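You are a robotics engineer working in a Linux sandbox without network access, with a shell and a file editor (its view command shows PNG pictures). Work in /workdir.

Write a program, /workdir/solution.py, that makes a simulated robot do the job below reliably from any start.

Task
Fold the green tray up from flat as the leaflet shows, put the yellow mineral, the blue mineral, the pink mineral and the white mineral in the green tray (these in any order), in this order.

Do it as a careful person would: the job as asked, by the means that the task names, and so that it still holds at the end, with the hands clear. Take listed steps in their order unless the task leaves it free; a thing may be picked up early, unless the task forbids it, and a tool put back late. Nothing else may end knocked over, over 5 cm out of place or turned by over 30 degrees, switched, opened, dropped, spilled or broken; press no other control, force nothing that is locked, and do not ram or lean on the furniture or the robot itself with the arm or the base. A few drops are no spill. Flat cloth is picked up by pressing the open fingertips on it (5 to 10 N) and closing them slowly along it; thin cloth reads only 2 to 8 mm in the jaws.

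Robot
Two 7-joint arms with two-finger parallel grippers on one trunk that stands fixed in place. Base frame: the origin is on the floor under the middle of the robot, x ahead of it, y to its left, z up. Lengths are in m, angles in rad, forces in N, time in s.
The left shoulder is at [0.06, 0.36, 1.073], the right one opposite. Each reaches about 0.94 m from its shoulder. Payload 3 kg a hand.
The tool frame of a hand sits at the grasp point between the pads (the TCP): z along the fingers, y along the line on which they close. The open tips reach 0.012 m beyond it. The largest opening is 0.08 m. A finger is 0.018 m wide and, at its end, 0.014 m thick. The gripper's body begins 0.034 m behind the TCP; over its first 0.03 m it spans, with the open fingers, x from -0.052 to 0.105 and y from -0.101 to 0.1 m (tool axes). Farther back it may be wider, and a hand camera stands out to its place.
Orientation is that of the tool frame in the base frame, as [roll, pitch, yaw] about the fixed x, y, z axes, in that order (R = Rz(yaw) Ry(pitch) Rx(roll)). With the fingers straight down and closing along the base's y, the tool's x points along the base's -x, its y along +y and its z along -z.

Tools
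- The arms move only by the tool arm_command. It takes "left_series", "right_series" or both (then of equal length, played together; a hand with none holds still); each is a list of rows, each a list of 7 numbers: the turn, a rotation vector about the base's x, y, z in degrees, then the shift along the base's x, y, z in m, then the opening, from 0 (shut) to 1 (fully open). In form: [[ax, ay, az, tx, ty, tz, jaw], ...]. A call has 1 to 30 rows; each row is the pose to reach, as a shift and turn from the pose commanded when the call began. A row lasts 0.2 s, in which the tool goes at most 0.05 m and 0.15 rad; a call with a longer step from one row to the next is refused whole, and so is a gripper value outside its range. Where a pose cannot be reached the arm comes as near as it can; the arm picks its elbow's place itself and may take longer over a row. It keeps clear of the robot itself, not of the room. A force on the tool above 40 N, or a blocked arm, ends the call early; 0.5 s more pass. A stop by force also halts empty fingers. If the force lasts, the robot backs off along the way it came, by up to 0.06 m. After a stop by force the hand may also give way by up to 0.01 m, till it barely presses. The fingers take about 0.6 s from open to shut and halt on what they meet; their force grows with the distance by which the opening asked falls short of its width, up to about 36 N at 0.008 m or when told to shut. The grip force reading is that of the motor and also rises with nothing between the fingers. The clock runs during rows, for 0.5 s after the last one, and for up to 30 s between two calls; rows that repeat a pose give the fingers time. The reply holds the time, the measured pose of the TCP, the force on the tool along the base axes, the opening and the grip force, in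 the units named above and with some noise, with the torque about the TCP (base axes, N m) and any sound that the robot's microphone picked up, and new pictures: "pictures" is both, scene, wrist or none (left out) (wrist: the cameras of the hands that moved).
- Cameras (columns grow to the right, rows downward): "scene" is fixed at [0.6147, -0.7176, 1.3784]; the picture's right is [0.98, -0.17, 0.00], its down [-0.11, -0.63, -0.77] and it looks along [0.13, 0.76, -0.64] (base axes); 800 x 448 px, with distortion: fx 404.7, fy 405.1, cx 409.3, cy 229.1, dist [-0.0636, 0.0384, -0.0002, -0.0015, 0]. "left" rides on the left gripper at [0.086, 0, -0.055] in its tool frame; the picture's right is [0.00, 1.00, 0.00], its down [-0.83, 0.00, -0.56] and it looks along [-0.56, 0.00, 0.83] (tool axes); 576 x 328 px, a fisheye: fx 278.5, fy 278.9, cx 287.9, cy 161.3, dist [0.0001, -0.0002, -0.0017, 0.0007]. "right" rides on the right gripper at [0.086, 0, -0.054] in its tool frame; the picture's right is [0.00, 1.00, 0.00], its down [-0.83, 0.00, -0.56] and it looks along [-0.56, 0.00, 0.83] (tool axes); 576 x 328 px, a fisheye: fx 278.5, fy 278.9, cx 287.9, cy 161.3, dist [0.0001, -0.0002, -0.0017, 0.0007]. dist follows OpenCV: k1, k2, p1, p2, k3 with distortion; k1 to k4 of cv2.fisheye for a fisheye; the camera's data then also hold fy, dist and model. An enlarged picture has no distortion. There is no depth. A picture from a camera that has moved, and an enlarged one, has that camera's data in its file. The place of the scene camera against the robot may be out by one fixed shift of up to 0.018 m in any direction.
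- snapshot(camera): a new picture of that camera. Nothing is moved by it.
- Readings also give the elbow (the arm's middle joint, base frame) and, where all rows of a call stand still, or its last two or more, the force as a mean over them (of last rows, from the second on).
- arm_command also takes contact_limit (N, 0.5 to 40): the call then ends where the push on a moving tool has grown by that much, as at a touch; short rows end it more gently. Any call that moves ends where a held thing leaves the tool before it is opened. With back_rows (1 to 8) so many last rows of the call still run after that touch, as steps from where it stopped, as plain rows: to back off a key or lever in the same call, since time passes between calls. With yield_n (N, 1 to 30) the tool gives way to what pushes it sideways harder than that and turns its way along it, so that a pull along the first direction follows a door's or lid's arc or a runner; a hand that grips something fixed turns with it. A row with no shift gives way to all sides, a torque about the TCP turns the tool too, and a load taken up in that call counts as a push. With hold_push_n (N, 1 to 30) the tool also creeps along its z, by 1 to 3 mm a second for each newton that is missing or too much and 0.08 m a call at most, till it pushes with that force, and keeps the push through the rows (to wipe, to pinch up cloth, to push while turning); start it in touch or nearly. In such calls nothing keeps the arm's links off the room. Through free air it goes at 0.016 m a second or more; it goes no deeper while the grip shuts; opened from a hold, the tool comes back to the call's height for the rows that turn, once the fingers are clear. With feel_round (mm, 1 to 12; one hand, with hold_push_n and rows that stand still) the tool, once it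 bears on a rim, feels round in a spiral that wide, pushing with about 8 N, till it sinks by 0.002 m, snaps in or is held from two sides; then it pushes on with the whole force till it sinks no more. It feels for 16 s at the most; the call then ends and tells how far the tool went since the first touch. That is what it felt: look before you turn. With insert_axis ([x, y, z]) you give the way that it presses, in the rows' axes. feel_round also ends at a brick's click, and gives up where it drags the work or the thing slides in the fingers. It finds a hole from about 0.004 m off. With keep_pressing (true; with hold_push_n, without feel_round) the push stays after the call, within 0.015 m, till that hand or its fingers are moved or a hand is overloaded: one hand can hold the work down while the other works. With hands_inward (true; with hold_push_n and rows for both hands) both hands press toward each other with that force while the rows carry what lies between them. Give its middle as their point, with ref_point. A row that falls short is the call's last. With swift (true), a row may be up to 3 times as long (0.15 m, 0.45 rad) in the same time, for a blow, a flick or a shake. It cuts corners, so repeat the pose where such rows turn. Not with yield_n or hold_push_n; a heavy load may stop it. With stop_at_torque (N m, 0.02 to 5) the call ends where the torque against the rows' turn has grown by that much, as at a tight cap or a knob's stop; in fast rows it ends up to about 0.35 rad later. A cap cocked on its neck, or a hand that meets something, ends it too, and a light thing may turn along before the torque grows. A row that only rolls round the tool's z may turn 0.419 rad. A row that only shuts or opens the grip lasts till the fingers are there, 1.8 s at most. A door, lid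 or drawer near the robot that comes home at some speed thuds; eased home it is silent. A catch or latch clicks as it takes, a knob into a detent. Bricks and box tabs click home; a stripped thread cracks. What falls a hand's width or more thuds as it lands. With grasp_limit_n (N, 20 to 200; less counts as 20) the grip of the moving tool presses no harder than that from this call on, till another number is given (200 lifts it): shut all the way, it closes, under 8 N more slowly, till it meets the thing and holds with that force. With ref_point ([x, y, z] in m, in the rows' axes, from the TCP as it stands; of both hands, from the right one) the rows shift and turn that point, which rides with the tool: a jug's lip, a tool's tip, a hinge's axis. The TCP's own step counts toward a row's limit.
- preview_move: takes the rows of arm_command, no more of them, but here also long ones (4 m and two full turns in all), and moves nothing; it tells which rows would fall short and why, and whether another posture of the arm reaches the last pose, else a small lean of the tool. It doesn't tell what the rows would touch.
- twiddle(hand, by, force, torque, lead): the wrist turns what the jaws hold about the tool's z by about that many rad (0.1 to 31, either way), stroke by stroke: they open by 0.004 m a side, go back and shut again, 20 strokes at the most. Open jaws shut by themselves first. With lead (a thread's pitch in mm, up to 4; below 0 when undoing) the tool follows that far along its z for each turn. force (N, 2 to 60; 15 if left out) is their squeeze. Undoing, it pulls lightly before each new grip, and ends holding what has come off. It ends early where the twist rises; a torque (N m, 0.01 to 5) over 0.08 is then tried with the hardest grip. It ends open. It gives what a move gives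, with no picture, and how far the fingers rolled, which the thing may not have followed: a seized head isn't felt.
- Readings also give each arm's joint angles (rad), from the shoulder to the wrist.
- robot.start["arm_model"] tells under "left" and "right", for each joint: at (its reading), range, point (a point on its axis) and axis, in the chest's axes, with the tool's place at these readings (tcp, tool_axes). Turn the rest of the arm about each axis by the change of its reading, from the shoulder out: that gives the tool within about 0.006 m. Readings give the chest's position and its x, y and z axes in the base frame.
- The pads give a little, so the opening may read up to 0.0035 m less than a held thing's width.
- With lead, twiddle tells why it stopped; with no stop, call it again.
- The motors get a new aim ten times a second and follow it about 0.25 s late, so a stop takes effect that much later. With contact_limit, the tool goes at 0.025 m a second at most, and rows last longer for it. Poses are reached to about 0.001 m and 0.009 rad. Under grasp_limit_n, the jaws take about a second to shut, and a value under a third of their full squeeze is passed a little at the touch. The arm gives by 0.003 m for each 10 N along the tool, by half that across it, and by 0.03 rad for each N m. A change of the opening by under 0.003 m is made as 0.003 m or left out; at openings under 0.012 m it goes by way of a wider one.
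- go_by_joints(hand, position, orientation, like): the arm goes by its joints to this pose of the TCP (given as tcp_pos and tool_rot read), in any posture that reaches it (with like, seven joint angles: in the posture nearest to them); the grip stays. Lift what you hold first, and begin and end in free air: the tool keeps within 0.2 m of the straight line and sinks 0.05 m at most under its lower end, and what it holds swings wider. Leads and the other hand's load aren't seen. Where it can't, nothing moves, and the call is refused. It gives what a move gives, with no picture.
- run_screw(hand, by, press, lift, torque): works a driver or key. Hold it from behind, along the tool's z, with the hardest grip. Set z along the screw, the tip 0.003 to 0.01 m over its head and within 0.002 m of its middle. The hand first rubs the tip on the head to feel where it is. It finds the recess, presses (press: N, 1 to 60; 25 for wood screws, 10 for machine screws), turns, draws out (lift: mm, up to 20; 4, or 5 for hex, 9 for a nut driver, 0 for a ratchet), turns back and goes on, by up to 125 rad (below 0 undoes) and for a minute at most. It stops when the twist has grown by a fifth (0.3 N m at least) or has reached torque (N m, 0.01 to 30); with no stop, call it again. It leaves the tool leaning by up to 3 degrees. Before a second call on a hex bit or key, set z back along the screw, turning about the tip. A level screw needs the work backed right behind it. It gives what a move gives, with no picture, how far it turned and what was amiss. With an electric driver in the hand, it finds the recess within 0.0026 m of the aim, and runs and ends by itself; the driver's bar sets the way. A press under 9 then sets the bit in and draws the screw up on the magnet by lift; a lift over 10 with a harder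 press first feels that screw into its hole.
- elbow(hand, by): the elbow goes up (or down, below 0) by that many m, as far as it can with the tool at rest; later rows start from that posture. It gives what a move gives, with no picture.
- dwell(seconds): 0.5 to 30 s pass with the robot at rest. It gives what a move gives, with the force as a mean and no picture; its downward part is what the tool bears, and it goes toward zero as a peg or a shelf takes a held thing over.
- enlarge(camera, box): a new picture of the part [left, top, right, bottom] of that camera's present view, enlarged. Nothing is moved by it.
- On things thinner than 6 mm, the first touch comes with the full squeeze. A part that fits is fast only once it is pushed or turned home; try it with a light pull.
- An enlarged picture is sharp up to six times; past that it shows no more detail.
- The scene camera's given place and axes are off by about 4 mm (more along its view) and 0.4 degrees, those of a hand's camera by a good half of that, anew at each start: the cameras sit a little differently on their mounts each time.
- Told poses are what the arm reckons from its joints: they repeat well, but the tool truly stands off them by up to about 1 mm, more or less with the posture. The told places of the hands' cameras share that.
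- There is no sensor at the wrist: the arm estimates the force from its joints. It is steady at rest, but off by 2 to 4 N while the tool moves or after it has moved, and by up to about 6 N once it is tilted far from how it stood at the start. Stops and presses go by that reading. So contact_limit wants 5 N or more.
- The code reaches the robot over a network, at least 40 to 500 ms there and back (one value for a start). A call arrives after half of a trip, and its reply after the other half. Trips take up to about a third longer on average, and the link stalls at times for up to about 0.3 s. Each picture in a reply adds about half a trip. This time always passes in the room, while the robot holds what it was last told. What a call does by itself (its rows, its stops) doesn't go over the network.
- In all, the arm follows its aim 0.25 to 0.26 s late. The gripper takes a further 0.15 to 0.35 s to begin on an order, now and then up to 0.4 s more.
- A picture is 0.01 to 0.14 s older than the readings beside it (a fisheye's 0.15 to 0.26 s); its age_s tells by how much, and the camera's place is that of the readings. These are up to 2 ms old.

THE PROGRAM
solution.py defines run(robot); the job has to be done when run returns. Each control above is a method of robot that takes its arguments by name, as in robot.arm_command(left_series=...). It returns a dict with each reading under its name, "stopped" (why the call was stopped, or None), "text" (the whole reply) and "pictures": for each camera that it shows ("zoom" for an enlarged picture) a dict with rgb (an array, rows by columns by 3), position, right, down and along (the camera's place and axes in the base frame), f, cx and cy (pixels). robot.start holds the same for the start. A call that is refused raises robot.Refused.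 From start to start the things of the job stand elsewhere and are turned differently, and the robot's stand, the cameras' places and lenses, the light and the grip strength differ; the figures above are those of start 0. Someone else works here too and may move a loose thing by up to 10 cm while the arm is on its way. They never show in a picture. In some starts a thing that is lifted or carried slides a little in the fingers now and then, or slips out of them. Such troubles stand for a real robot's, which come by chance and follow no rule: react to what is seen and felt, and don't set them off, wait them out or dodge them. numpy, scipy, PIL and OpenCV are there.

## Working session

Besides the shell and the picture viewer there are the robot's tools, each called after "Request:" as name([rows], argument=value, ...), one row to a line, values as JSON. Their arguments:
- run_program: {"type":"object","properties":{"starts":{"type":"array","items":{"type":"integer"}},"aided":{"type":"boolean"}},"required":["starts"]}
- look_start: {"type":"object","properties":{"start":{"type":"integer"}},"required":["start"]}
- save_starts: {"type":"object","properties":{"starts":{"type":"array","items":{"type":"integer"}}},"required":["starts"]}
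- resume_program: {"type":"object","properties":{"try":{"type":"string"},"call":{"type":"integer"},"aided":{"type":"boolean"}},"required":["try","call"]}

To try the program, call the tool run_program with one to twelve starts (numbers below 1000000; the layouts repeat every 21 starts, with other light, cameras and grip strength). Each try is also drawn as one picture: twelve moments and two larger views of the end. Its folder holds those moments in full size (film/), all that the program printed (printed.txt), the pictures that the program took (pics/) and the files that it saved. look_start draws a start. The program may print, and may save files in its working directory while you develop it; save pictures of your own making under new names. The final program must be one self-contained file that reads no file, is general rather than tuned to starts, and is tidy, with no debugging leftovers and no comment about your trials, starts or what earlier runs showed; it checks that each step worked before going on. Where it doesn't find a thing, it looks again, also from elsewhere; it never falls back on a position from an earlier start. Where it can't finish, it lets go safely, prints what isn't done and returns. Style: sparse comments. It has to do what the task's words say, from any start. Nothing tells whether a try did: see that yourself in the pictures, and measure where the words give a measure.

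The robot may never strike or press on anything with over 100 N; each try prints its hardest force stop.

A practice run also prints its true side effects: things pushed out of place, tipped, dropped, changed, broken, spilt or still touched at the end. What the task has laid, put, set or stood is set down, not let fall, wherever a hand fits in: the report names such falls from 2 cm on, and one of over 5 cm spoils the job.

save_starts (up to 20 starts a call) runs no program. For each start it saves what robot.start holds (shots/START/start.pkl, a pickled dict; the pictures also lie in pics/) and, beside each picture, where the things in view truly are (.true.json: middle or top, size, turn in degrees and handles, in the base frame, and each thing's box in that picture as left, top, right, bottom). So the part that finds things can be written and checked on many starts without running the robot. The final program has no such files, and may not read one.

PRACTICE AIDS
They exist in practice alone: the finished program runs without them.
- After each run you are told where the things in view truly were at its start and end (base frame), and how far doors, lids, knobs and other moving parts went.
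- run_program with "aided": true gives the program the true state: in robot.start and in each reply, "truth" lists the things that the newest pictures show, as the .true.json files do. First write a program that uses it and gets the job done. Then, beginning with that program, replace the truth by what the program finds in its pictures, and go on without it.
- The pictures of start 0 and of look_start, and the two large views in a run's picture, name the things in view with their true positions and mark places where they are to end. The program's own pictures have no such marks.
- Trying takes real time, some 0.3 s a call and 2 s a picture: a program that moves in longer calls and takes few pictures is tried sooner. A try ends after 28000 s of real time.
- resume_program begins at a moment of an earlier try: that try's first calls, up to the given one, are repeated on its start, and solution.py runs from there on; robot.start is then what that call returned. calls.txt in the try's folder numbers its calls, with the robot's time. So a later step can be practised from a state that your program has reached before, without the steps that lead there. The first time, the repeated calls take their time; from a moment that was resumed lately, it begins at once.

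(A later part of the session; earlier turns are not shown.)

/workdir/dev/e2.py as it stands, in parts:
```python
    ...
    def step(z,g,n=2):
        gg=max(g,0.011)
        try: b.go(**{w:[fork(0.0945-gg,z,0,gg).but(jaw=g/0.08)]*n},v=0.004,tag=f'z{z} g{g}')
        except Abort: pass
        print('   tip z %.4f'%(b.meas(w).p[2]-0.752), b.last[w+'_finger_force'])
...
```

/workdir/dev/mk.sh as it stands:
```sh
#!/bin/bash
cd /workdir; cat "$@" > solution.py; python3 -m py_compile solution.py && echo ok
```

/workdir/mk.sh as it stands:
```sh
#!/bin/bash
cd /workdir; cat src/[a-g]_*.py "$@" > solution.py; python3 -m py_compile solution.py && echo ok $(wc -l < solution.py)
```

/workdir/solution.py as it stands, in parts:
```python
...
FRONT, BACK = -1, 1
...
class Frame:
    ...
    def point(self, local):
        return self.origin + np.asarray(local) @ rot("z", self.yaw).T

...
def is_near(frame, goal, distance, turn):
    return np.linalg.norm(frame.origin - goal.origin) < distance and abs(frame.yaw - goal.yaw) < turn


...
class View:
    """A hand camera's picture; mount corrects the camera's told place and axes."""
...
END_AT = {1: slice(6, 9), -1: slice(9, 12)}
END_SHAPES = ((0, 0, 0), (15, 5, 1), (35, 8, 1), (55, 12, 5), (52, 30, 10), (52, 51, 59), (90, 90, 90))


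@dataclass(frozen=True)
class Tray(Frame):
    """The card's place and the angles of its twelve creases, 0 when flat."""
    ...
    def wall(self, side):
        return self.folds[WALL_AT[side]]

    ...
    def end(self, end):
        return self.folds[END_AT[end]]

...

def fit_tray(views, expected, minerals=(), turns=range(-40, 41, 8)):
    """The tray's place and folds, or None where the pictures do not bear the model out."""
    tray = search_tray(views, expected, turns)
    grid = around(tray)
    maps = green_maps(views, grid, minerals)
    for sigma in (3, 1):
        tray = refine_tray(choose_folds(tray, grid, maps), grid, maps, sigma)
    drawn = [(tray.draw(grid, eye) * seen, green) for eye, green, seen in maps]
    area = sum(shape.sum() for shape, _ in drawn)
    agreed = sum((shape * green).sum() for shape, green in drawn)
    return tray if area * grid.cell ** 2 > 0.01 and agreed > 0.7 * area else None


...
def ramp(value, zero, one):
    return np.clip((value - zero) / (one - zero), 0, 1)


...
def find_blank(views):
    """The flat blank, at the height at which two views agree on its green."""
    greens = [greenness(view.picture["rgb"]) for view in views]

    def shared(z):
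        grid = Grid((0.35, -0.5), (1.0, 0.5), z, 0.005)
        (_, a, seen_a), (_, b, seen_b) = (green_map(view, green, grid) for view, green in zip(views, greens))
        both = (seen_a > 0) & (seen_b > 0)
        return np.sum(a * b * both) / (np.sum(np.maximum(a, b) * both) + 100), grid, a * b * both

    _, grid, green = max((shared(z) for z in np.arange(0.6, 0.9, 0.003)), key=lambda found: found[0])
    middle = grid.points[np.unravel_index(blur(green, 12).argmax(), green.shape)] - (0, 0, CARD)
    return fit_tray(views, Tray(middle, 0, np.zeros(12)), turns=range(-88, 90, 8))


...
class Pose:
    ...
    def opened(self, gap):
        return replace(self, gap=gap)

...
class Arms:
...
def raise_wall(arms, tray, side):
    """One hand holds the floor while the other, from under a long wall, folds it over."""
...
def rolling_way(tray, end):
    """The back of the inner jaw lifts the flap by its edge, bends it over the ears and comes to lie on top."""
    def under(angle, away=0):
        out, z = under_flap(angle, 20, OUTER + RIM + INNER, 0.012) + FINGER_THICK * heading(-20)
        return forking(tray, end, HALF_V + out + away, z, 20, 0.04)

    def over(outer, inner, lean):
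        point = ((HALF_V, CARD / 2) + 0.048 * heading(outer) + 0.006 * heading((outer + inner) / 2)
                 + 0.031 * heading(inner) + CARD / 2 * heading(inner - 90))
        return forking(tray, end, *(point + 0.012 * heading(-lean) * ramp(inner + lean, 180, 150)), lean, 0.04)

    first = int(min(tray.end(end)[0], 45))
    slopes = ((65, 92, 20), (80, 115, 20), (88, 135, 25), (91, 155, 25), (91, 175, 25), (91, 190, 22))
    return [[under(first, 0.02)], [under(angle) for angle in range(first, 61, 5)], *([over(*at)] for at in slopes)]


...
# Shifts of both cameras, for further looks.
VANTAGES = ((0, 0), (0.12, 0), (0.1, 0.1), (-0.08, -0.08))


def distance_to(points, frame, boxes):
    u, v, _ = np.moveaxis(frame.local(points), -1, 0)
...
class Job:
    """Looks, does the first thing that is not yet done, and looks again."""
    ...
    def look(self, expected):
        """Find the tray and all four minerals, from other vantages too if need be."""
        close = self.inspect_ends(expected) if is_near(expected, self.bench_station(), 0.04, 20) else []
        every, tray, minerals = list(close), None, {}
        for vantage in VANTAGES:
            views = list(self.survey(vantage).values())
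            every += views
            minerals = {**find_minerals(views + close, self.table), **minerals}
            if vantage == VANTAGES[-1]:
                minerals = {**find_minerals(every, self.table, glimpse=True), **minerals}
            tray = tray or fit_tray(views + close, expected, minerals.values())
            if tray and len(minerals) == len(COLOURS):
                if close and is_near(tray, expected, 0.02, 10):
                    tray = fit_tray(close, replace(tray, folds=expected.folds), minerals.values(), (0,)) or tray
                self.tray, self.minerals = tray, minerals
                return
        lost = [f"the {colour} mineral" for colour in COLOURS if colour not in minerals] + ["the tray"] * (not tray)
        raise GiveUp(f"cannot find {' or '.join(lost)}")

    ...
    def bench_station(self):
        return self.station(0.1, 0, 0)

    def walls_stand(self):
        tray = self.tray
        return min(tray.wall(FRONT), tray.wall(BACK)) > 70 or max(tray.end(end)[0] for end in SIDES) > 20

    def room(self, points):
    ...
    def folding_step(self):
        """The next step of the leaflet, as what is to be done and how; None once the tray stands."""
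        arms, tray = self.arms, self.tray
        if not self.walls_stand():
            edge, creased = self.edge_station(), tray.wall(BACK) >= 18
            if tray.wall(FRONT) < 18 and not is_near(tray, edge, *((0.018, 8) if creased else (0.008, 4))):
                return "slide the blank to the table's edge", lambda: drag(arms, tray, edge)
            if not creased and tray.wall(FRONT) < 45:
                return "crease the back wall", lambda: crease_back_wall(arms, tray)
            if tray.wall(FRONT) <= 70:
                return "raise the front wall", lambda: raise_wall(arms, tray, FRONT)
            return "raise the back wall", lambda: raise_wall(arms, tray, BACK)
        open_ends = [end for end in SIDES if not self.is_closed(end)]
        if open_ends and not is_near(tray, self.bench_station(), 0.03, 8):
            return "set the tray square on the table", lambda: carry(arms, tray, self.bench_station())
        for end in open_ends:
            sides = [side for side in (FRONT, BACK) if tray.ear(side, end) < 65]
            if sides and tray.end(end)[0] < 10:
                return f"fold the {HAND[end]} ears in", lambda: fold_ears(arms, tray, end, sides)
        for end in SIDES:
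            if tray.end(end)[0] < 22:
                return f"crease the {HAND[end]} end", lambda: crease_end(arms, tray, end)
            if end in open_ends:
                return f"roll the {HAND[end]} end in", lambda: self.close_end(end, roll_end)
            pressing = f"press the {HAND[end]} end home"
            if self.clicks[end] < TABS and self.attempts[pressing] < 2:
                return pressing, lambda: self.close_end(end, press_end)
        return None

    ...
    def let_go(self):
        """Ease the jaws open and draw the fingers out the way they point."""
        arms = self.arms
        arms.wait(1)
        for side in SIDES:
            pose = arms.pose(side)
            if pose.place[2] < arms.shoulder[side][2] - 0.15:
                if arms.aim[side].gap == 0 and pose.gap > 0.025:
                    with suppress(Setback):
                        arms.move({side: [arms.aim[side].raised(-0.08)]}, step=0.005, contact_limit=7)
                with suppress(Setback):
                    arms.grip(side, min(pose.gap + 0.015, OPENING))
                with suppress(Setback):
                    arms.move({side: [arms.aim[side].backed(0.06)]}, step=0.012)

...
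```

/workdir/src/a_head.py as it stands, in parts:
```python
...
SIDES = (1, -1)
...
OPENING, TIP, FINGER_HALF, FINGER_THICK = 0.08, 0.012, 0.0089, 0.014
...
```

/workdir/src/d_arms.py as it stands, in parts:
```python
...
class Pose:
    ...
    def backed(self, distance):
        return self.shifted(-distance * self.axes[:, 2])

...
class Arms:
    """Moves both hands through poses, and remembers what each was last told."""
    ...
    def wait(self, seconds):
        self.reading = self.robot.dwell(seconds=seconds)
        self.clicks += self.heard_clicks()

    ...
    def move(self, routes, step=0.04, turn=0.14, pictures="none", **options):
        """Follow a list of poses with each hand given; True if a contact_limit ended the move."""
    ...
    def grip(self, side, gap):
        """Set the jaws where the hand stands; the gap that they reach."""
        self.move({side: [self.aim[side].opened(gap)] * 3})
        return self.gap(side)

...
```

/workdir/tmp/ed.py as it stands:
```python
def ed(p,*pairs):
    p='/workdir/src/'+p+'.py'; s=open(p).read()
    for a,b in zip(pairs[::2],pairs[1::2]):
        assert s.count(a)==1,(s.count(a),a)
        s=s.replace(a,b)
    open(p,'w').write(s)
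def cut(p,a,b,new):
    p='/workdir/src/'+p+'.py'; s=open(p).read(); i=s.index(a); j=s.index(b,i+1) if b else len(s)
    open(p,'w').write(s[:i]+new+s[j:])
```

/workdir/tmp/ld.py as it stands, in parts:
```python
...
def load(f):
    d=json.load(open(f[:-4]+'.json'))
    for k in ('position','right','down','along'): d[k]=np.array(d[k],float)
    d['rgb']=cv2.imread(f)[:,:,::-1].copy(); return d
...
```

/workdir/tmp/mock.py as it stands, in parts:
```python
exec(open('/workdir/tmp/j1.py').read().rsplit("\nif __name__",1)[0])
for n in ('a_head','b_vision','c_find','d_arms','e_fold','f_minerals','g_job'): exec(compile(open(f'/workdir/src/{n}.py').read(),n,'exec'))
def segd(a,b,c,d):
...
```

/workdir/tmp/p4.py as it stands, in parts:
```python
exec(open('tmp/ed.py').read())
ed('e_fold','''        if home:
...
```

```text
truly, at the end (base frame, m): green tray middle [0.618, -0.04, 0.741], turned -89.0 degrees; yellow mineral middle [0.646, -0.038, 0.761], turned -87.0 degrees; green tray inside top [0.622, -0.04, 0.743], turned -89.0 degrees; blue mineral middle [0.592, -0.04, 0.762], turned -90.0 degrees; pink mineral middle [0.619, -0.09, 0.762], turned 1.0 degrees; white mineral middle [0.619, 0.011, 0.762], turned -1.0 degrees; green tray right wall top middle [0.619, -0.13, 0.79], turned to 89.7 degrees (shut 90.0, open 0.0); green tray left wall top middle [0.617, 0.05, 0.79], turned to 87.9 degrees (shut 90.0, open 0.0); green tray right outer wall middle [0.619, -0.134, 0.766], turned to 89.4 degrees (shut 90.0, open 0.0); green tray right inner wall middle [0.619, -0.126, 0.766], turned to 89.5 degrees (shut 90.0, open 0.0); green tray left outer wall middle [0.617, 0.053, 0.766], turned to 89.4 degrees (shut 90.0, open 0.0); green tray right back ear middle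 [0.654, -0.13, 0.765], turned to 89.5 degrees (shut 90.0, open 0.0); green tray left inner wall middle [0.617, 0.046, 0.766], turned to 91.3 degrees (shut 90.0, open 0.0); green tray front wall middle [0.556, -0.041, 0.766], turned to 89.4 degrees (shut 90.0, open 0.0); green tray back wall middle [0.68, -0.039, 0.766], turned to 89.4 degrees (shut 90.0, open 0.0)
truly, parts that move: green tray left front ear turns from 90 (shut) to 0 (open) degrees: 0 at the start, -17.7 to 150.7 on the way, 89.5 at the end; green tray front wall turns from 90 (shut) to 0 (open) degrees: 0 at the start, -0.3 to 142.3 on the way, 89.4 at the end; green tray left inner wall turns from 90 (shut) to 0 (open) degrees: 0 at the start, 0 to 110.4 on the way, 91.3 at the end; green tray left wall top turns from 90 (shut) to 0 (open) degrees: 0 at the start, 0 to 98.1 on the way, 87.9 at the end; green tray left outer wall turns from 90 (shut) to 0 (open) degrees: 0 at the start, 0 to 92.2 on the way, 89.4 at the end; green tray right inner wall turns from 90 (shut) to 0 (open) degrees: 0 at the start, 0 to 107.4 on the way, 89.5 at the end; green tray right front ear turns from 90 (shut) to 0 (open) degrees: 0 at the start, -17.7 to 160.2 on the way, 89.5 at the end; green tray right wall top turns from 90 (shut) to 0 (open) degrees: 0 at the start, 0 to 99 on the way, 89.7 at the end
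The tray is folded and holds all four minerals.

start 210011: the program ran to its end; ended at 581 s after 202 calls; force stops 1, the hardest at 40 N; side effects: none; picture: runs/077_start210011/film.png
truly, at the start (base frame, m): green tray middle [0.728, -0.084, 0.741], turned -68.0 degrees; yellow mineral middle [0.592, 0.171, 0.758], turned -103.0 degrees; green tray inside top [0.732, -0.082, 0.743], turned -68.0 degrees; blue mineral middle [0.636, 0.266, 0.759], turned -121.0 degrees; pink mineral middle [0.609, -0.329, 0.759], turned -108.0 degrees; white mineral middle [0.909, -0.312, 0.759], turned -48.0 degrees; green tray right front ear middle [0.695, -0.224, 0.741], turned to 0.0 degrees (shut 90.0, open 0.0); green tray left inner wall middle [0.663, 0.075, 0.741], turned to 0.0 degrees (shut 90.0, open 0.0); green tray left wall top middle [0.673, 0.05, 0.741], turned to 0.0 degrees (shut 90.0, open 0.0); green tray front wall middle [0.649, -0.116, 0.741], turned to 0.0 degrees (shut 90.0, open 0.0); green tray left front ear middle [0.606, -0.008, 0.741], turned to 0.0 degrees (shut 90.0, open 0.0); green tray left outer wall middle [0.684, 0.025, 0.741], turned to 0.0 degrees (shut 90.0, open 0.0); green tray right wall top middle [0.784, -0.218, 0.741], turned to 0.0 degrees (shut 90.0, open 0.0); green tray right outer wall middle [0.773, -0.192, 0.741], turned to 0.0 degrees (shut 90.0, open 0.0); green tray right inner wall middle [0.794, -0.242, 0.741], turned to 0.0 degrees (shut 90.0, open 0.0); green tray left back ear middle [0.762, 0.057, 0.741], turned to 0.0 degrees (shut 90.0, open 0.0)
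truly, at the end (base frame, m): green tray middle [0.617, -0.041, 0.741], turned -90.0 degrees; yellow mineral middle [0.719, 0.228, 0.758], turned -92.0 degrees; green tray inside top [0.621, -0.041, 0.743], turned -90.0 degrees; blue mineral middle [0.72, 0.314, 0.759], turned -90.0 degrees; pink mineral middle [0.719, -0.361, 0.759], turned -89.0 degrees; white mineral middle [0.805, -0.332, 0.759], turned -91.0 degrees; green tray right front ear middle [0.547, -0.158, 0.763], turned to -0.7 degrees (shut 90.0, open 0.0); green tray left front ear middle [0.571, 0.048, 0.773], turned to 91.5 degrees (shut 90.0, open 0.0); green tray right inner wall middle [0.618, -0.213, 0.742], turned to -0.0 degrees (shut 90.0, open 0.0); green tray right back ear middle [0.684, -0.158, 0.764], turned to -7.5 degrees (shut 90.0, open 0.0); green tray left inner wall middle [0.616, 0.13, 0.742], turned to 0.0 degrees (shut 90.0, open 0.0); green tray right wall top middle [0.617, -0.186, 0.742], turned to -0.0 degrees (shut 90.0, open 0.0); green tray left back ear middle [0.653, 0.048, 0.767], turned to 91.2 degrees (shut 90.0, open 0.0); green tray left wall top middle [0.616, 0.104, 0.742], turned to 0.1 degrees (shut 90.0, open 0.0); green tray right outer wall middle [0.617, -0.159, 0.742], turned to 0.0 degrees (shut 90.0, open 0.0); green tray left outer wall middle [0.616, 0.076, 0.742], turned to 0.0 degrees (shut 90.0, open 0.0)
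truly, parts that move: green tray right front ear turns from 90 (shut) to 0 (open) degrees: 0 at the start, -0.7 to 0 on the way, -0.7 at the end; green tray left inner wall turns from 90 (shut) to 0 (open) degrees: 0 at the start, 0 to 0 on the way, 0 at the end; green tray left wall top turns from 90 (shut) to 0 (open) degrees: 0 at the start, 0 to 0.1 on the way, 0.1 at the end; green tray front wall turns from 90 (shut) to 0 (open) degrees: 0 at the start, -0.3 to 133.2 on the way, 68.1 at the end; green tray left front ear turns from 90 (shut) to 0 (open) degrees: 0 at the start, -0.7 to 154.7 on the way, 91.5 at the end; green tray left outer wall turns from 90 (shut) to 0 (open) degrees: 0 at the start, 0 to 0.7 on the way, 0 at the end; green tray right wall top turns from 90 (shut) to 0 (open) degrees: 0 at the start, 0 to 0 on the way, -0 at the end; green tray right outer wall turns from 90 (shut) to 0 (open) degrees: 0 at the start, 0 to 2.4 on the way, 0 at the end
Trying to move the pink mineral aside: the jaws have not got its base.
Trying to raise the front wall: a hand met something.
Trying to raise the front wall: a hand met something.
Trying to raise the front wall: a pose was out of reach.
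Trying to raise the front wall: a hand met something.
Trying to raise the front wall: a pose was out of reach.
Stopped: cannot raise the front wall. Not done: fold the tray, put the yellow mineral in, put the blue mineral in, put the pink mineral in, put the white mineral in.
```

View /workdir/runs/077_start105013/film.png

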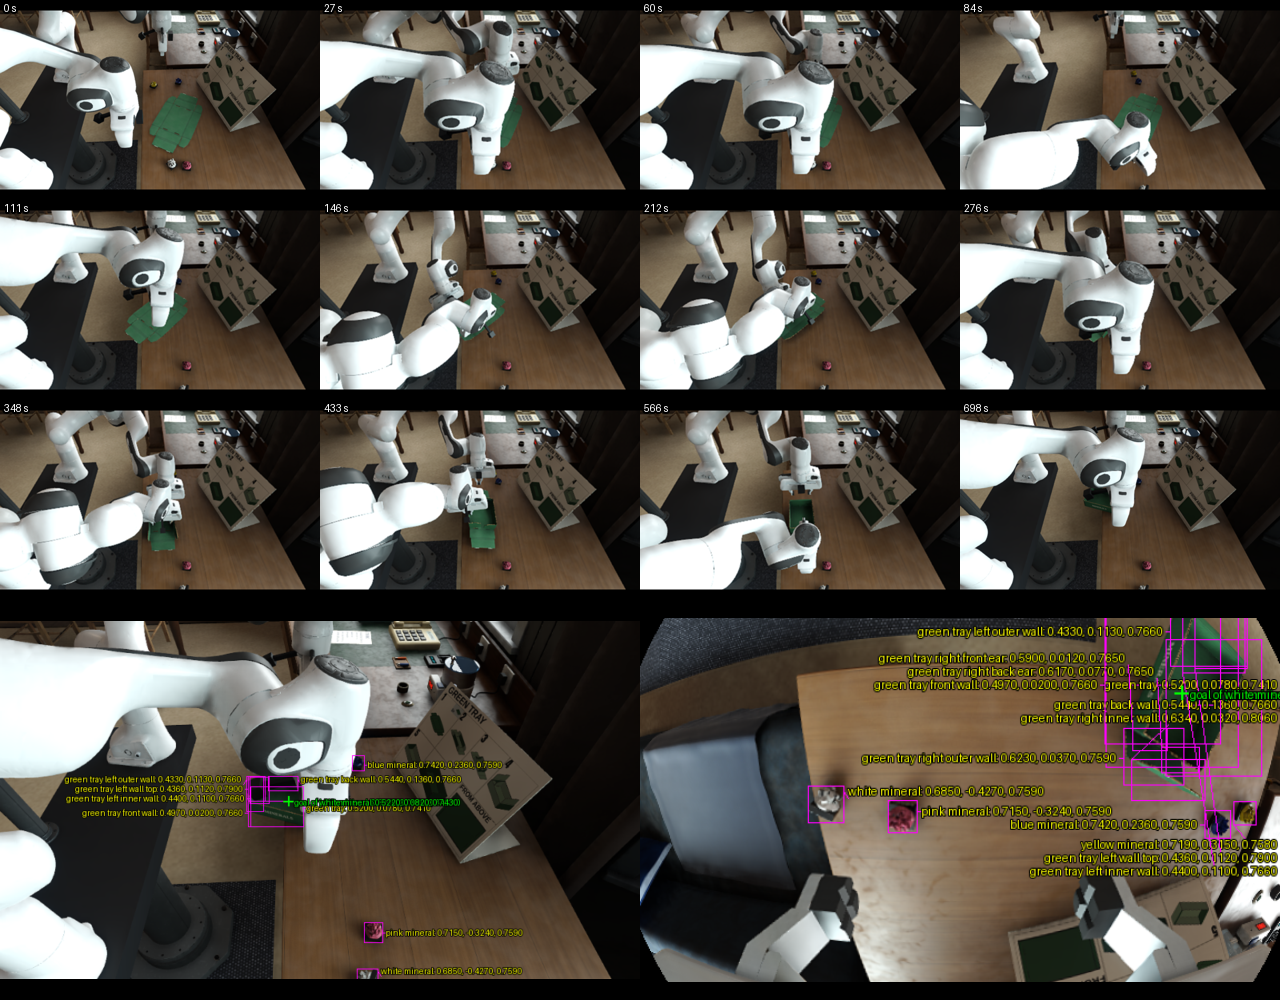

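```bash
cd /workdir && cat src/z_debug.py | sed -n 1,87p | cut -c1-220; cat runs/077_start105013/printed.txt | head -20; sed -n '205,244p' runs/077_start105013/calls.txt | awk '{printf "%s:%s:%s ", $1,$2,substr($4,1,5)}'; echo; ls runs/077_start105013/pics | grep png | tail -32 | tr '\n' ' '
```

```text
# ---- development logging (not part of the final program)
import pickle, time as _time, traceback
_LAST = {}; _AIMS = []; _LOG = open('log.txt', 'w'); _TR = {}; _POSES = []; _STEP = ['start']; _LOOKS = []; _JOINTS = []
_FOLD = ['front wall', 'back wall', 'left front ear', 'left back ear', 'right front ear', 'right back ear', 'left outer wall', 'left wall top', 'left inner wall', 'right outer wall', 'right wall top', 'right inner wall']
def _log(*a): print(*a, file=_LOG); _LOG.flush()
def _upd(r):
    if r.get('truth'):
        for k in _FOLD: _TR.pop(k, None)
    for t in r.get('truth') or []: _TR[t['name'].replace('green tray', '').strip() or 'tray'] = t
    _LAST.update(_TR)
def _folds(): return ' '.join('%3.0f' % _TR[n]['now'] if n in _TR else '  -' for n in _FOLD)
class _Robot:
    def __init__(s, r): s.r = r; s.start = r.start; s.Refused = r.Refused; s.n = _RESUME['call'] if _RESUME else 0; _upd(r.start)
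    def patch(s):
        s.start = dict(s.start); s.start.setdefault('arm_model', {HAND[k]: {'point': [[0.06, 0.36 * k, 0]]} for k in SIDES}); return s
    def __getattr__(s, name):
        def call(**k):
            r = getattr(s.r, name)(**k); _upd(r); s.n += 1
            if 'time' in r and 'left_tcp_pos' in r:
                _JOINTS.append((s.n, r['left_joint angles'], r['right_joint angles'], r['left_elbow'], r['right_elbow']))
                o = '    #%d t=%.0f %s' % (s.n, r['time'], name[:5])
                for h in ('left', 'right'):
                    if h + '_series' in k: o += ' %s%d z=%.1f F=%.0f,%.0f,%.0f g=%.1f' % (h[0].upper(), len(k[h + '_series']), r[h + '_tcp_pos'][2] * 1e3 - 752, *r[h + '_wrist_force'], r[h + '_finger_gap'] * 1e3)
                    elif np.linalg.norm(r[h + '_wrist_force']) > 6: o += ' (%s %.0f)' % (h[0].upper(), np.linalg.norm(r[h + '_wrist_force']))
                x = [l for l in r['text'].split('\n') if not l.startswith(('time', 'left_', 'right_', 'chest', 'left joints', 'right joints', 'picture', 'stops so far'))]
                t = _TR.get('tray')
                _log(o, '|', _folds() if t else '', '@%.3f,%.3f,%.0f t%s' % (*t['centre'][:2], t['yaw'] + 90, t['tilt']) if t else '', ' / '.join(x).replace('hand out of reach, approached as far as the arm can', 'REACH')
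            return r
        return call
_rows = Arms.rows
def _rows2(s, *a):
    for row in _rows(s, *a):
        j = _JOB[0]
        if j.tray is not None: _POSES.append((_STEP[0], j.tray.origin, j.tray.yaw, {k: (p.place, p.axes, p.gap) for k, p in row.items()}))
        yield row
Arms.rows = _rows2
_view = Job.view
def _view2(s, side):
    v = _view(s, side); s.__dict__.setdefault('views', []).append(v); return v
Job.view = _view2
_look = Job.look
def _look2(s, expected):
    t0 = _time.process_time(); s.views = []
    try: _look(s, expected)
    finally: _LOOKS.append(dict(step=_STEP[0], call=s.arms.robot.n, expected=(expected.origin, expected.yaw, expected.folds), truth=dict(_TR), last=dict(_LAST), sums=[int(v.picture['rgb'].sum()) for v in s.views], mounts
    T = s.tray; t = _TR.get('tray')
    o = 'LOOK views=%d cpu=%.1f %.4f,%.4f,%.1f est %s' % (len(s.views), _time.process_time() - t0, *T.origin[:2], T.yaw, ' '.join('%3.0f' % a for a in T.folds))
    if t:
        o += '\n     err %.1f,%.1f,%.1f true %s' % (*((T.origin - t['centre'])[:2] * 1e3), wrap(T.yaw - t['yaw'] - 90, 180), _folds())
        o += '  ' + ' '.join('%s(%.3f,%.3f|%.0f t%s)' % (c[0], *s.minerals[c][:2], np.linalg.norm((s.minerals[c] - _TR[c + ' mineral']['centre'])[:2]) * 1e3, _TR[c + ' mineral']['tilt']) for c in COLOURS if c + ' mineral
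    else: o += '  ' + ' '.join('%s(%.3f,%.3f)' % (c[0], *s.minerals[c][:2]) for c in COLOURS)
    _log(o)
Job.look = _look2
_next = Job.next_step
def _next2(s):
    if _STEP[0] == 'start': _log('TABLE', s.table, {k: np.round(v * [1e3, 1e3, 1e3, 1, 1, 1], 2).tolist() for k, v in s.mounts.items()})
    r = _next(s); _STEP[0] = r[0] if r else 'done'; _log('STEP', _STEP[0], 'after call', s.arms.robot.n, dict(s.clicks))
    if r and any(r[0].startswith(x) for x in _STOP): raise GiveUp('debug stop')
    return r
Job.next_step = _next2
_aim = Job.take_aim
def _aim2(s, colour):
    side, base, az = _aim(s, colour); m = _TR.get(colour + ' mineral')
    _log('AIM', colour, side, np.round(base.origin, 4), base.yaw, az, *([np.round((base.origin - m['centre'])[:2] * 1e3, 1), wrap(base.yaw - m['yaw'], 90)] if m else []))
    _AIMS.append(dict(colour=colour, side=side, sum=int(s.arms.picture(side)['rgb'].sum()), mount=s.mounts[side], truth=m, base=(base.origin, base.yaw), table=tuple(s.table.__dict__.values())))
    return side, base, az
Job.take_aim = _aim2
_JOB = [None]; _init = Job.__init__
def _init2(s, robot): _init(s, robot); _JOB[0] = s
Job.__init__ = _init2
_STOP = []
_run = run
def run(robot):
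    try: _run(_Robot(robot).patch())
    except Exception: _log(traceback.format_exc()); raise
    finally: pickle.dump((_POSES, _LOOKS, _JOINTS, _AIMS), open('dump.pkl', 'wb'))

_RESUME = None
_begin = Job.begin
def _begin2(s):
    if not _RESUME: return _begin(s)
    s.mounts = {k: np.array(v) for k, v in _RESUME['mounts'].items()}; s.table = Table(*_RESUME['table']); _STEP[0] = 'resumed'
    s.clicks.update(_RESUME.get('clicks', {}))
    o, y, f = _RESUME['expected']; s.look(Tray(np.array(o), y, np.array(f)))
Job.begin = _begin2
Trying to move the white mineral aside: what the hand held got away.
Trying to roll the right end in: the flap does not give.
Trying to set the tray square on the table: a pose was out of reach.
Trying to set the tray square on the table: a pose was out of reach.
Trying to set the tray square on the table: a pose was out of reach.
Trying to set the tray square on the table: a pose was out of reach.
Stopped: cannot set the tray square on the table. Not done: fold the tray, put the yellow mineral in, put the blue mineral in, put the pink mineral in, put the white mineral in.
205:571.8:arm_c 206:575.5:arm_c 207:579.1:arm_c 208:580.8:arm_c 209:582.2:arm_c 210:583.5:arm_c 211:584.8:arm_c 212:585.8:arm_c 213:586.8:arm_c 214:588.4:dwell 215:590.8:arm_c 216:592.4:arm_c 217:595.3:arm_c 218:597.0:arm_c 219:600.3:arm_c 220:603.9:arm_c 221:605.3:go_by 222:609.2:arm_c 223:613.0:arm_c 224:617.6:arm_c 225:622.1:arm_c 226:625.0:arm_c 227:626.6:dwell 228:630.3:arm_c 229:633.2:arm_c 230:639.2:arm_c 231:640.9:dwell 232:646.3:arm_c 233:652.6:go_by 234:655.1:arm_c 235:660.7:arm_c 236:662.3:dwell 237:667.2:arm_c 238:674.1:go_by 239:676.5:arm_c 240:682.4:arm_c 241:684.1:dwell 242:688.8:arm_c 243:695.2:go_by 244:697.6:dwell 
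173_left.png 173_right.png 188_left.png 188_right.png 189_left.png 189_right.png 226_left.png 226_right.png 227_left.png 227_right.png 241_left.png 241_right.png 242_left.png 242_right.png 263_left.png 263_right.png 264_left.png 264_right.png 266_left.png 266_right.png 267_left.png 267_right.png 268_left.png 268_right.png 272_left.png 272_right.png 277_left.png 277_right.png 282_left.png 282_right.png 288_left.png 288_right.png 
```

```bash
cd /workdir && sed -n '198,213p' runs/077_start105013/calls.txt | awk '{printf "%s:%s:%s ", $1,$2,substr($4,1,5)}'; cat > tmp/probe.py <<'E'

def show(robot, tag):
    r = robot.snapshot(camera="scene")
    T = {t['name'].replace('green tray', '').strip() or 'tray': t for t in r.get('truth') or []}
    t = T.get('tray')
    print(tag, t and (t['centre'], t['yaw'], t['tilt']), {k: round(v['now']) for k, v in T.items() if k.startswith('right') and 'now' in v})

def run(robot):
    robot.start.setdefault("arm_model", {"left": {"point": [[0.06,0.36,0]]}, "right": {"point": [[0.06,-0.36,0]]}})
    arms = Arms(robot)
    r = arms.reading
    for h in ("left", "right"): print(h, r[h+"_tcp_pos"], r[h+"_tool_rot"], r[h+"_wrist_force"], r[h+"_finger_gap"], r[h+"_finger_force"])
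    show(robot, "start")
    robot.snapshot(camera="right"); robot.snapshot(camera="left")
    arms.wait(1)
    for side in SIDES:
        pose = arms.pose(side)
        with suppress(Setback):
            arms.grip(side, min(pose.gap + 0.015, OPENING))
        show(robot, f"opened {side}")
        with suppress(Setback):
            arms.move({side: [arms.aim[side].backed(0.06)]}, step=0.012)
        show(robot, f"backed {side}")
E
sh mk.sh tmp/probe.py
```

```text
198:553.8:arm_c 199:555.6:arm_c 200:559.2:arm_c 201:560.6:go_by 202:566.2:arm_c 203:567.5:arm_c 204:570.4:arm_c 205:571.8:arm_c 206:575.5:arm_c 207:579.1:arm_c 208:580.8:arm_c 209:582.2:arm_c 210:583.5:arm_c 211:584.8:arm_c 212:585.8:arm_c 213:586.8:arm_c ok 1316
```

Request:
resume_program(try="077_start105013", call=213, aided=true)

```text
start 105013: the program ran to its end; ended at 597 s after 12 calls; force stops 1, the hardest at 40 N; side effects: sp tray front is still touched; sp tray back is still touched; picture: runs/078_start105013/film.png
truly, at the start (base frame, m): green tray middle [0.702, -0.057, 0.741], turned -119.0 degrees; yellow mineral middle [0.58, 0.211, 0.758], turned -121.0 degrees; green tray inside top [0.706, -0.059, 0.743], turned -119.0 degrees; blue mineral middle [0.742, 0.236, 0.759], turned -111.0 degrees; pink mineral middle [0.715, -0.324, 0.759], turned -99.0 degrees; white mineral middle [0.649, -0.312, 0.759], turned -55.0 degrees; green tray right inner wall middle [0.62, -0.208, 0.741], turned to 0.0 degrees (shut 90.0, open 0.0); green tray right wall top middle [0.633, -0.184, 0.741], turned to 0.0 degrees (shut 90.0, open 0.0); green tray right front ear middle [0.572, -0.12, 0.741], turned to 0.0 degrees (shut 90.0, open 0.0); green tray right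 outer wall middle [0.646, -0.16, 0.741], turned to 0.0 degrees (shut 90.0, open 0.0); green tray left front ear middle [0.684, 0.086, 0.741], turned to 0.0 degrees (shut 90.0, open 0.0); green tray right back ear middle [0.721, -0.2, 0.741], turned to 0.0 degrees (shut 90.0, open 0.0); green tray left wall top middle [0.771, 0.07, 0.741], turned to 0.0 degrees (shut 90.0, open 0.0); green tray left inner wall middle [0.784, 0.094, 0.741], turned to 0.0 degrees (shut 90.0, open 0.0); green tray left outer wall middle [0.758, 0.046, 0.741], turned to 0.0 degrees (shut 90.0, open 0.0); green tray front wall middle [0.627, -0.016, 0.741], turned to 0.0 degrees (shut 90.0, open 0.0)
truly, at the end (base frame, m): green tray middle [0.618, -0.026, 0.777], turned -90.0 degrees; yellow mineral middle [0.719, 0.315, 0.758], turned -90.0 degrees; green tray inside top [0.622, -0.027, 0.778], turned -90.0 degrees; blue mineral middle [0.742, 0.236, 0.759], turned -111.0 degrees; pink mineral middle [0.715, -0.324, 0.759], turned -99.0 degrees; white mineral middle [0.685, -0.427, 0.759], turned 135.0 degrees; green tray left inner wall middle [0.618, 0.044, 0.832], turned to 90.7 degrees (shut 90.0, open 0.0); green tray left outer wall middle [0.618, 0.051, 0.835], turned to 89.3 degrees (shut 90.0, open 0.0); green tray left wall top middle [0.618, 0.039, 0.856], turned to 88.5 degrees (shut 90.0, open 0.0); green tray right inner wall middle [0.617, -0.164, 0.794], turned to 0.9 degrees (shut 90.0, open 0.0); green tray back wall middle [0.682, -0.036, 0.799], turned to 84.5 degrees (shut 90.0, open 0.0); green tray front wall middle [0.554, -0.035, 0.799], turned to 84.4 degrees (shut 90.0, open 0.0); green tray right wall top middle [0.617, -0.156, 0.768], turned to 42.2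 degrees (shut 90.0, open 0.0); green tray right front ear middle [0.58, -0.118, 0.767], turned to 92.0 degrees (shut 90.0, open 0.0); green tray right back ear middle [0.654, -0.119, 0.766], turned to 90.2 degrees (shut 90.0, open 0.0); green tray right outer wall middle [0.617, -0.134, 0.753], turned to 51.1 degrees (shut 90.0, open 0.0)
truly, parts that move: green tray right inner wall turns from 90 (shut) to 0 (open) degrees: 0 at the start, 0 to 12.1 on the way, 0.9 at the end; green tray right wall top turns from 90 (shut) to 0 (open) degrees: 0 at the start, 0 to 84.2 on the way, 42.2 at the end; green tray right front ear turns from 90 (shut) to 0 (open) degrees: 0 at the start, -19.1 to 155.1 on the way, 92 at the end; green tray right outer wall turns from 90 (shut) to 0 (open) degrees: 0 at the start, 0 to 90.9 on the way, 51.1 at the end; green tray left front ear turns from 90 (shut) to 0 (open) degrees: 0 at the start, -19.1 to 148.9 on the way, 89.5 at the end; green tray right back ear turns from 90 (shut) to 0 (open) degrees: 0 at the start, -22.2 to 152.4 on the way, 90.2 at the end; green tray left wall top turns from 90 (shut) to 0 (open) degrees: 0 at the start, 0 to 98.7 on the way, 88.5 at the end; green tray left inner wall turns from 90 (shut) to 0 (open) degrees: 0 at the start, 0 to 110.8 on the way, 90.7 at the end
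left [0.6179, 0.0103, 0.7559] [3.14, 0.001, 1.566] [-1.0, 0.7, 11.2] 0.0686 0.0
right [0.6162, -0.1265, 0.8073] [2.771, -0.003, 3.135] [-11.4, -10.0, 32.5] 0.039 0.0
start ([0.617, -0.047, 0.741], -90.0, 0) {'right inner wall': 11, 'right wall top': 62, 'right outer wall': 91, 'right front ear': 94, 'right back ear': 94}
opened 1 ([0.618, -0.046, 0.741], -90.0, 0) {'right inner wall': 8, 'right wall top': 63, 'right outer wall': 91, 'right front ear': 96, 'right back ear': 96}
backed 1 ([0.618, -0.026, 0.777], -90.0, 22) {'right inner wall': 10, 'right wall top': 84, 'right outer wall': 83, 'right back ear': 90, 'right front ear': 92}
opened -1 ([0.618, -0.026, 0.777], -90.0, 22) {'right wall top': 79, 'right inner wall': 8, 'right outer wall': 90, 'right back ear': 90, 'right front ear': 92}
backed -1 ([0.618, -0.026, 0.777], -90.0, 22) {'right inner wall': 1, 'right wall top': 42, 'right front ear': 92, 'right back ear': 90, 'right outer wall': 51}
```

```bash
cd /workdir && python3 - <<'E'
import glob,re
F=[];B=[];F2=[]
for d in sorted(glob.glob('runs/06[39]_start*')):
    L=open(d+'/log.txt').read().split('\n'); step=None; out=[]
    for l in L:
        if l.startswith('STEP'): step=l[5:].split(' after')[0]
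        if l.startswith('LOOK') and step and re.match('raise|set the|fold the left',step):
            e=l.split('est')[1].split()[:2]; out.append(step.split()[0][0]+step.split()[2][0]+':'+'/'.join(e))
    print(d[5:],*out)
E
awk '$1>=88 && $1<=150 {d=$2-p; if ($4!="arm_command") printf "%s:%s(%.0f) ", $1,$4,d} {p=$2}' runs/077_start210011/calls.txt
```

```text
063_start20 rf:81/22 rb:81/87 st:80/85 fl:84/85
063_start22 rf:84/24 rb:85/85 st:84/85 fl:84/83
063_start26
063_start32 rf:0/22 rf:83/24 rb:84/85 st:83/84 fl:84/82
063_start34 rf:83/19 rb:84/85 st:84/85 fl:79/86
063_start49 rf:69/26 rf:85/26 rb:84/86 st:84/85 fl:84/85
069_start21 rf:84/26 rb:84/85 st:83/85 fl:81/85
069_start23 rf:31/22 rf:84/23 rb:84/84 st:83/85 fl:84/85
069_start24 rf:82/25 rb:83/84 st:82/85 fl:83/85
069_start30 rf:82/25 rb:82/85 st:82/84 fl:84/85
069_start40 rf:84/25 rb:85/84 st:84/85 fl:84/85
069_start47 rf:84/26 rb:84/87 st:84/85 fl:84/86
95:go_by_joints(1) 117:dwell(9) 131:dwell(2) 146:dwell(11) 
```

```bash
cd /workdir && python3 - <<'E'
exec(open('tmp/ed.py').read())
ed('g_job', '''    def walls_stand(self):
        tray = self.tray
        return min(tray.wall(FRONT), tray.wall(BACK)) > 70 or max(tray.end(end)[0] for end in SIDES) > 20
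''', '''    def wall_stands(self, side):
        """A wall may lean a little once it has been raised again and again, or the tray is at the bench."""
        settled = self.attempts[RAISING[side]] >= 3 or is_near(self.tray, self.bench_station(), 0.1, 25)
        return self.tray.wall(side) > (65 if settled else 76)

    def walls_stand(self):
        return all(map(self.wall_stands, RAISING)) or max(self.tray.end(end)[0] for end in SIDES) > 20
''', '''            if tray.wall(FRONT) <= 70:
                return "raise the front wall", lambda: raise_wall(arms, tray, FRONT)
            return "raise the back wall", lambda: raise_wall(arms, tray, BACK)
''', '''            side = BACK if self.wall_stands(FRONT) else FRONT
            return RAISING[side], lambda: raise_wall(arms, tray, side)
''', '''VANTAGES = ((0, 0), (0.12, 0), (0.1, 0.1), (-0.08, -0.08))
''', '''VANTAGES = ((0, 0), (0.12, 0), (0.1, 0.1), (-0.08, -0.08))

RAISING = {FRONT: "raise the front wall", BACK: "raise the back wall"}
''', '''        """Ease the jaws open and draw the fingers out the way they point."""
        arms = self.arms
        arms.wait(1)
        for side in SIDES:
''', '''        """Draw the fingers out the way they point. Wide jaws go last and open no further: they hold the card down."""
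        arms = self.arms
        arms.wait(1)
        for side in sorted(SIDES, key=lambda side: arms.aim[side].gap):
''', '''                with suppress(Setback):
                    arms.grip(side, min(pose.gap + 0.015, OPENING))
''', '''                if arms.aim[side].gap < 0.05:
                    with suppress(Setback):
                        arms.grip(side, min(pose.gap + 0.015, OPENING))
''', '''            tray = tray or fit_tray(views + close, expected, minerals.values())
''', '''            tray = tray or fit_tray(views + close, expected, minerals.values(), ANY_TURN if any(vantage) else SOME_TURN)
''')
ed('b_vision', '''turns=range(-40, 41, 8)):''', '''turns=SOME_TURN):''', '''(52, 51, 59), (90, 90, 90))
''', '''(52, 51, 59), (90, 90, 90))
SOME_TURN, ANY_TURN = range(-40, 41, 8), range(-88, 89, 8)
''')
ed('c_find', 'turns=range(-88, 90, 8))', 'turns=ANY_TURN)')
ed('e_fold', '''    def over(outer, inner, lean):
''', '''    def over(outer, inner, lean, gap):
''', '''ramp(inner + lean, 180, 150)), lean, 0.04)
''', '''ramp(inner + lean, 180, 150)), lean, gap)
''', '''    slopes = ((65, 92, 20), (80, 115, 20), (88, 135, 25), (91, 155, 25), (91, 175, 25), (91, 190, 22))
''', '''    # The jaws widen so that the outer one comes down clear of the rim.
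    slopes = ((65, 92, 20, 0.04), (80, 115, 20, 0.04), (88, 135, 25, 0.046), (91, 155, 25, 0.046),
              (91, 175, 25, 0.046), (91, 190, 22, 0.041))
''')
E
awk 'length>120' src/[a-g]*.py; python3 - <<'E'
import subprocess,sys,json,glob,numpy as np,importlib.util
from PIL import Image
subprocess.run('sh mk.sh',shell=True,cwd='/workdir')
spec = importlib.util.spec_from_file_location('s','/workdir/solution.py'); s = importlib.util.module_from_spec(spec); sys.modules['s']=s; spec.loader.exec_module(s)
def pic(run,n,h):
    f=f'/workdir/runs/{run}/pics/{n}_{h}'; p=json.load(open(f+'.json')); p['rgb']=np.array(Image.open(f+'.png').convert('RGB')); return s.View(p)
exp=s.Tray(np.array([0.617,-0.045,0.7405]),0,np.array([85,85,88,88,88,88,90,90,90,35,8,1.]))
for n in ('264','266','267','268'):
    for turns in (s.SOME_TURN,s.ANY_TURN):
        t=s.fit_tray([pic('077_start105013',n,h) for h in ('left','right')],exp,(),turns)
        print(n,len(turns),t and (np.round(t.origin,3),round(t.yaw),np.round(t.folds).astype(int).tolist()))
E
```

```text
ok 1302
264 11 (array([0.81 , 0.156, 0.74 ]), -32, [0, 45, -2, 29, 33, 88, 37, 14, 1, 36, 5, 0])
264 23 (array([0.785, 0.159, 0.74 ]), 80, [33, 0, 44, 22, 24, 53, 44, 29, 3, 64, 13, 5])
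266 11 None
266 23 None
267 11 (array([0.832, 0.179, 0.74 ]), -1, [68, 45, -6, -10, 106, 48, 7, 5, -2, 38, 1, 4])
267 23 (array([0.832, 0.179, 0.74 ]), -1, [68, 45, -6, -10, 106, 48, 7, 5, -2, 38, 1, 4])
268 11 (array([0.78 , 0.123, 0.74 ]), -31, [0, 44, 91, 83, 45, 25, 59, 12, 5, 35, 9, 5])
268 23 (array([0.78 , 0.123, 0.74 ]), -31, [0, 44, 91, 83, 45, 25, 59, 12, 5, 35, 9, 5])
```

```bash
cd /workdir && python3 - <<'E'
import sys,json,glob,numpy as np,importlib.util
from PIL import Image
spec = importlib.util.spec_from_file_location('s','/workdir/solution.py'); s = importlib.util.module_from_spec(spec); sys.modules['s']=s; spec.loader.exec_module(s)
def pic(run,n,h):
    f=f'/workdir/runs/{run}/pics/{n}_{h}'; p=json.load(open(f+'.json')); p['rgb']=np.array(Image.open(f+'.png').convert('RGB')); return s.View(p)
exp=s.Tray(np.array([0.617,-0.045,0.7405]),0,np.array([85,85,88,88,88,88,90,90,90,35,8,1.]))
for turns in (s.SOME_TURN,s.ANY_TURN):
    t=s.fit_tray([pic('077_start105013','288',h) for h in ('left','right')],exp,(),turns)
    print(len(turns),t and (np.round(t.origin,3),round(t.yaw),np.round(t.folds).astype(int).tolist()))
Image.fromarray(np.hstack([np.array(Image.open(f'runs/077_start105013/pics/{n}_left.png').convert('RGB').resize((288,164))) for n in ('264','268','272','288')])).save('tmp/s13.png')
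E
cat > tmp/zz.py <<'E'
_work = Job.work
def _work2(s):
    s.arms.aim[1] = s.arms.aim[1].opened(0.068); s.arms.aim[-1] = s.arms.aim[-1].opened(0.04)
    s.let_go()
    _work(s)
Job.work = _work2
_RESUME = dict(call=213, mounts={1: [0]*6, -1: [0]*6}, table=[0.7403, 0.517, -0.465, 0.375], clicks={1: 2},
               expected=([0.617, -0.045, 0.7403], 0, [85, 85, 88, 88, 88, 88, 90, 90, 90, 35, 8, 1.]))
E
grep -h TABLE runs/069_start21/log.txt | cut -c1-200; sh mk.sh src/z_debug.py tmp/zz.py
```

```text
11 (array([0.477, 0.093, 0.74 ]), 68, [87, 86, 88, 88, 16, 3, 88, 96, 96, 25, 5, 14])
23 (array([0.486, 0.091, 0.74 ]), 67, [85, 88, 88, 88, 7, 3, 89, 93, 93, 27, 18, 12])
TABLE Table(top=np.float64(0.7403), front=np.float64(0.5153490581330581), right=np.float64(-0.46367001829376553), left=np.float64(0.378329981706235)) {1: [1.87, 1.78, -3.03, 0.14, 0.06, 0.17], -1: [0.
ok 1397
```

View /workdir/tmp/s13.png

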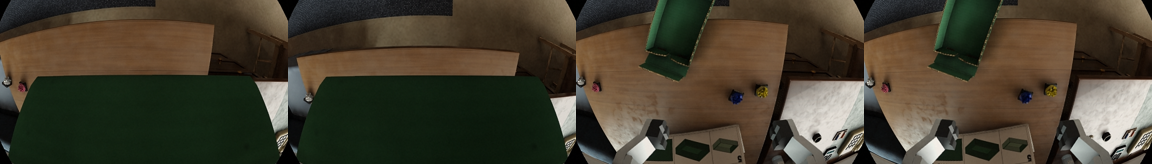

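Request:
resume_program(try="077_start105013", call=213)

```text
start 105013: the program ran to its end; ended at 894 s after 133 calls; force stops 0; side effects: none; picture: runs/079_start105013/film.png
truly, at the start (base frame, m): green tray middle [0.702, -0.057, 0.741], turned -119.0 degrees; yellow mineral middle [0.58, 0.211, 0.758], turned -121.0 degrees; green tray inside top [0.706, -0.059, 0.743], turned -119.0 degrees; blue mineral middle [0.742, 0.236, 0.759], turned -111.0 degrees; pink mineral middle [0.715, -0.324, 0.759], turned -99.0 degrees; white mineral middle [0.649, -0.312, 0.759], turned -55.0 degrees; green tray right inner wall middle [0.62, -0.208, 0.741], turned to 0.0 degrees (shut 90.0, open 0.0); green tray right wall top middle [0.633, -0.184, 0.741], turned to 0.0 degrees (shut 90.0, open 0.0); green tray right front ear middle [0.572, -0.12, 0.741], turned to 0.0 degrees (shut 90.0, open 0.0); green tray right outer wall middle [0.646, -0.16, 0.741], turned to 0.0 degrees (shut 90.0, open 0.0); green tray left front ear middle [0.684, 0.086, 0.741], turned to 0.0 degrees (shut 90.0, open 0.0); green tray right back ear middle [0.721, -0.2, 0.741], turned to 0.0 degrees (shut 90.0, open 0.0); green tray left wall top middle [0.771, 0.07, 0.741], turned to 0.0 degrees (shut 90.0, open 0.0); green tray left inner wall middle [0.784, 0.094, 0.741], turned to 0.0 degrees (shut 90.0, open 0.0); green tray left outer wall middle [0.758, 0.046, 0.741], turned to 0.0 degrees (shut 90.0, open 0.0); green tray front wall middle [0.627, -0.016, 0.741], turned to 0.0 degrees (shut 90.0, open 0.0)
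truly, at the end (base frame, m): green tray middle [0.624, -0.018, 0.741], turned -90.0 degrees; yellow mineral middle [0.648, -0.02, 0.761], turned -89.0 degrees; green tray inside top [0.628, -0.018, 0.743], turned -90.0 degrees; blue mineral middle [0.594, -0.018, 0.762], turned -91.0 degrees; pink mineral middle [0.622, -0.067, 0.762], turned 0.0 degrees; white mineral middle [0.623, 0.03, 0.762], turned -106.0 degrees; green tray left wall top middle [0.624, 0.072, 0.79], turned to 88.8 degrees (shut 90.0, open 0.0); green tray right wall top middle [0.623, -0.108, 0.79], turned to 87.6 degrees (shut 90.0, open 0.0); green tray left outer wall middle [0.624, 0.076, 0.766], turned to 89.4 degrees (shut 90.0, open 0.0); green tray left inner wall middle [0.624, 0.069, 0.766], turned to 90.4 degrees (shut 90.0, open 0.0); green tray right outer wall middle [0.623, -0.111, 0.766], turned to 89.4 degrees (shut 90.0, open 0.0); green tray right inner wall middle [0.623, -0.104, 0.766], turned to 91.5 degrees (shut 90.0, open 0.0); green tray front wall middle [0.562, -0.017, 0.766], turned to 90.6 degrees (shut 90.0, open 0.0); green tray back wall middle [0.685, -0.018, 0.766], turned to 89.4 degrees (shut 90.0, open 0.0)
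truly, parts that move: green tray right inner wall turns from 90 (shut) to 0 (open) degrees: 0 at the start, 0 to 121.6 on the way, 91.5 at the end; green tray right wall top turns from 90 (shut) to 0 (open) degrees: 0 at the start, 0 to 89.1 on the way, 87.6 at the end; green tray right front ear turns from 90 (shut) to 0 (open) degrees: 0 at the start, 0 to 100.1 on the way, 89.5 at the end; green tray right outer wall turns from 90 (shut) to 0 (open) degrees: 0 at the start, 0 to 90.8 on the way, 89.4 at the end; green tray left front ear turns from 90 (shut) to 0 (open) degrees: 0 at the start, 0 to 89.5 on the way, 89.5 at the end; green tray right back ear turns from 90 (shut) to 0 (open) degrees: 0 at the start, 0 to 96.8 on the way, 89.5 at the end; green tray left wall top turns from 90 (shut) to 0 (open) degrees: 0 at the start, 0 to 88.8 on the way, 88.8 at the end; green tray left inner wall turns from 90 (shut) to 0 (open) degrees: 0 at the start, 0 to 90.7 on the way, 90.4 at the end
Trying to roll the right end in: the inner wall is stuck.
The tray is folded and holds all four minerals.
```

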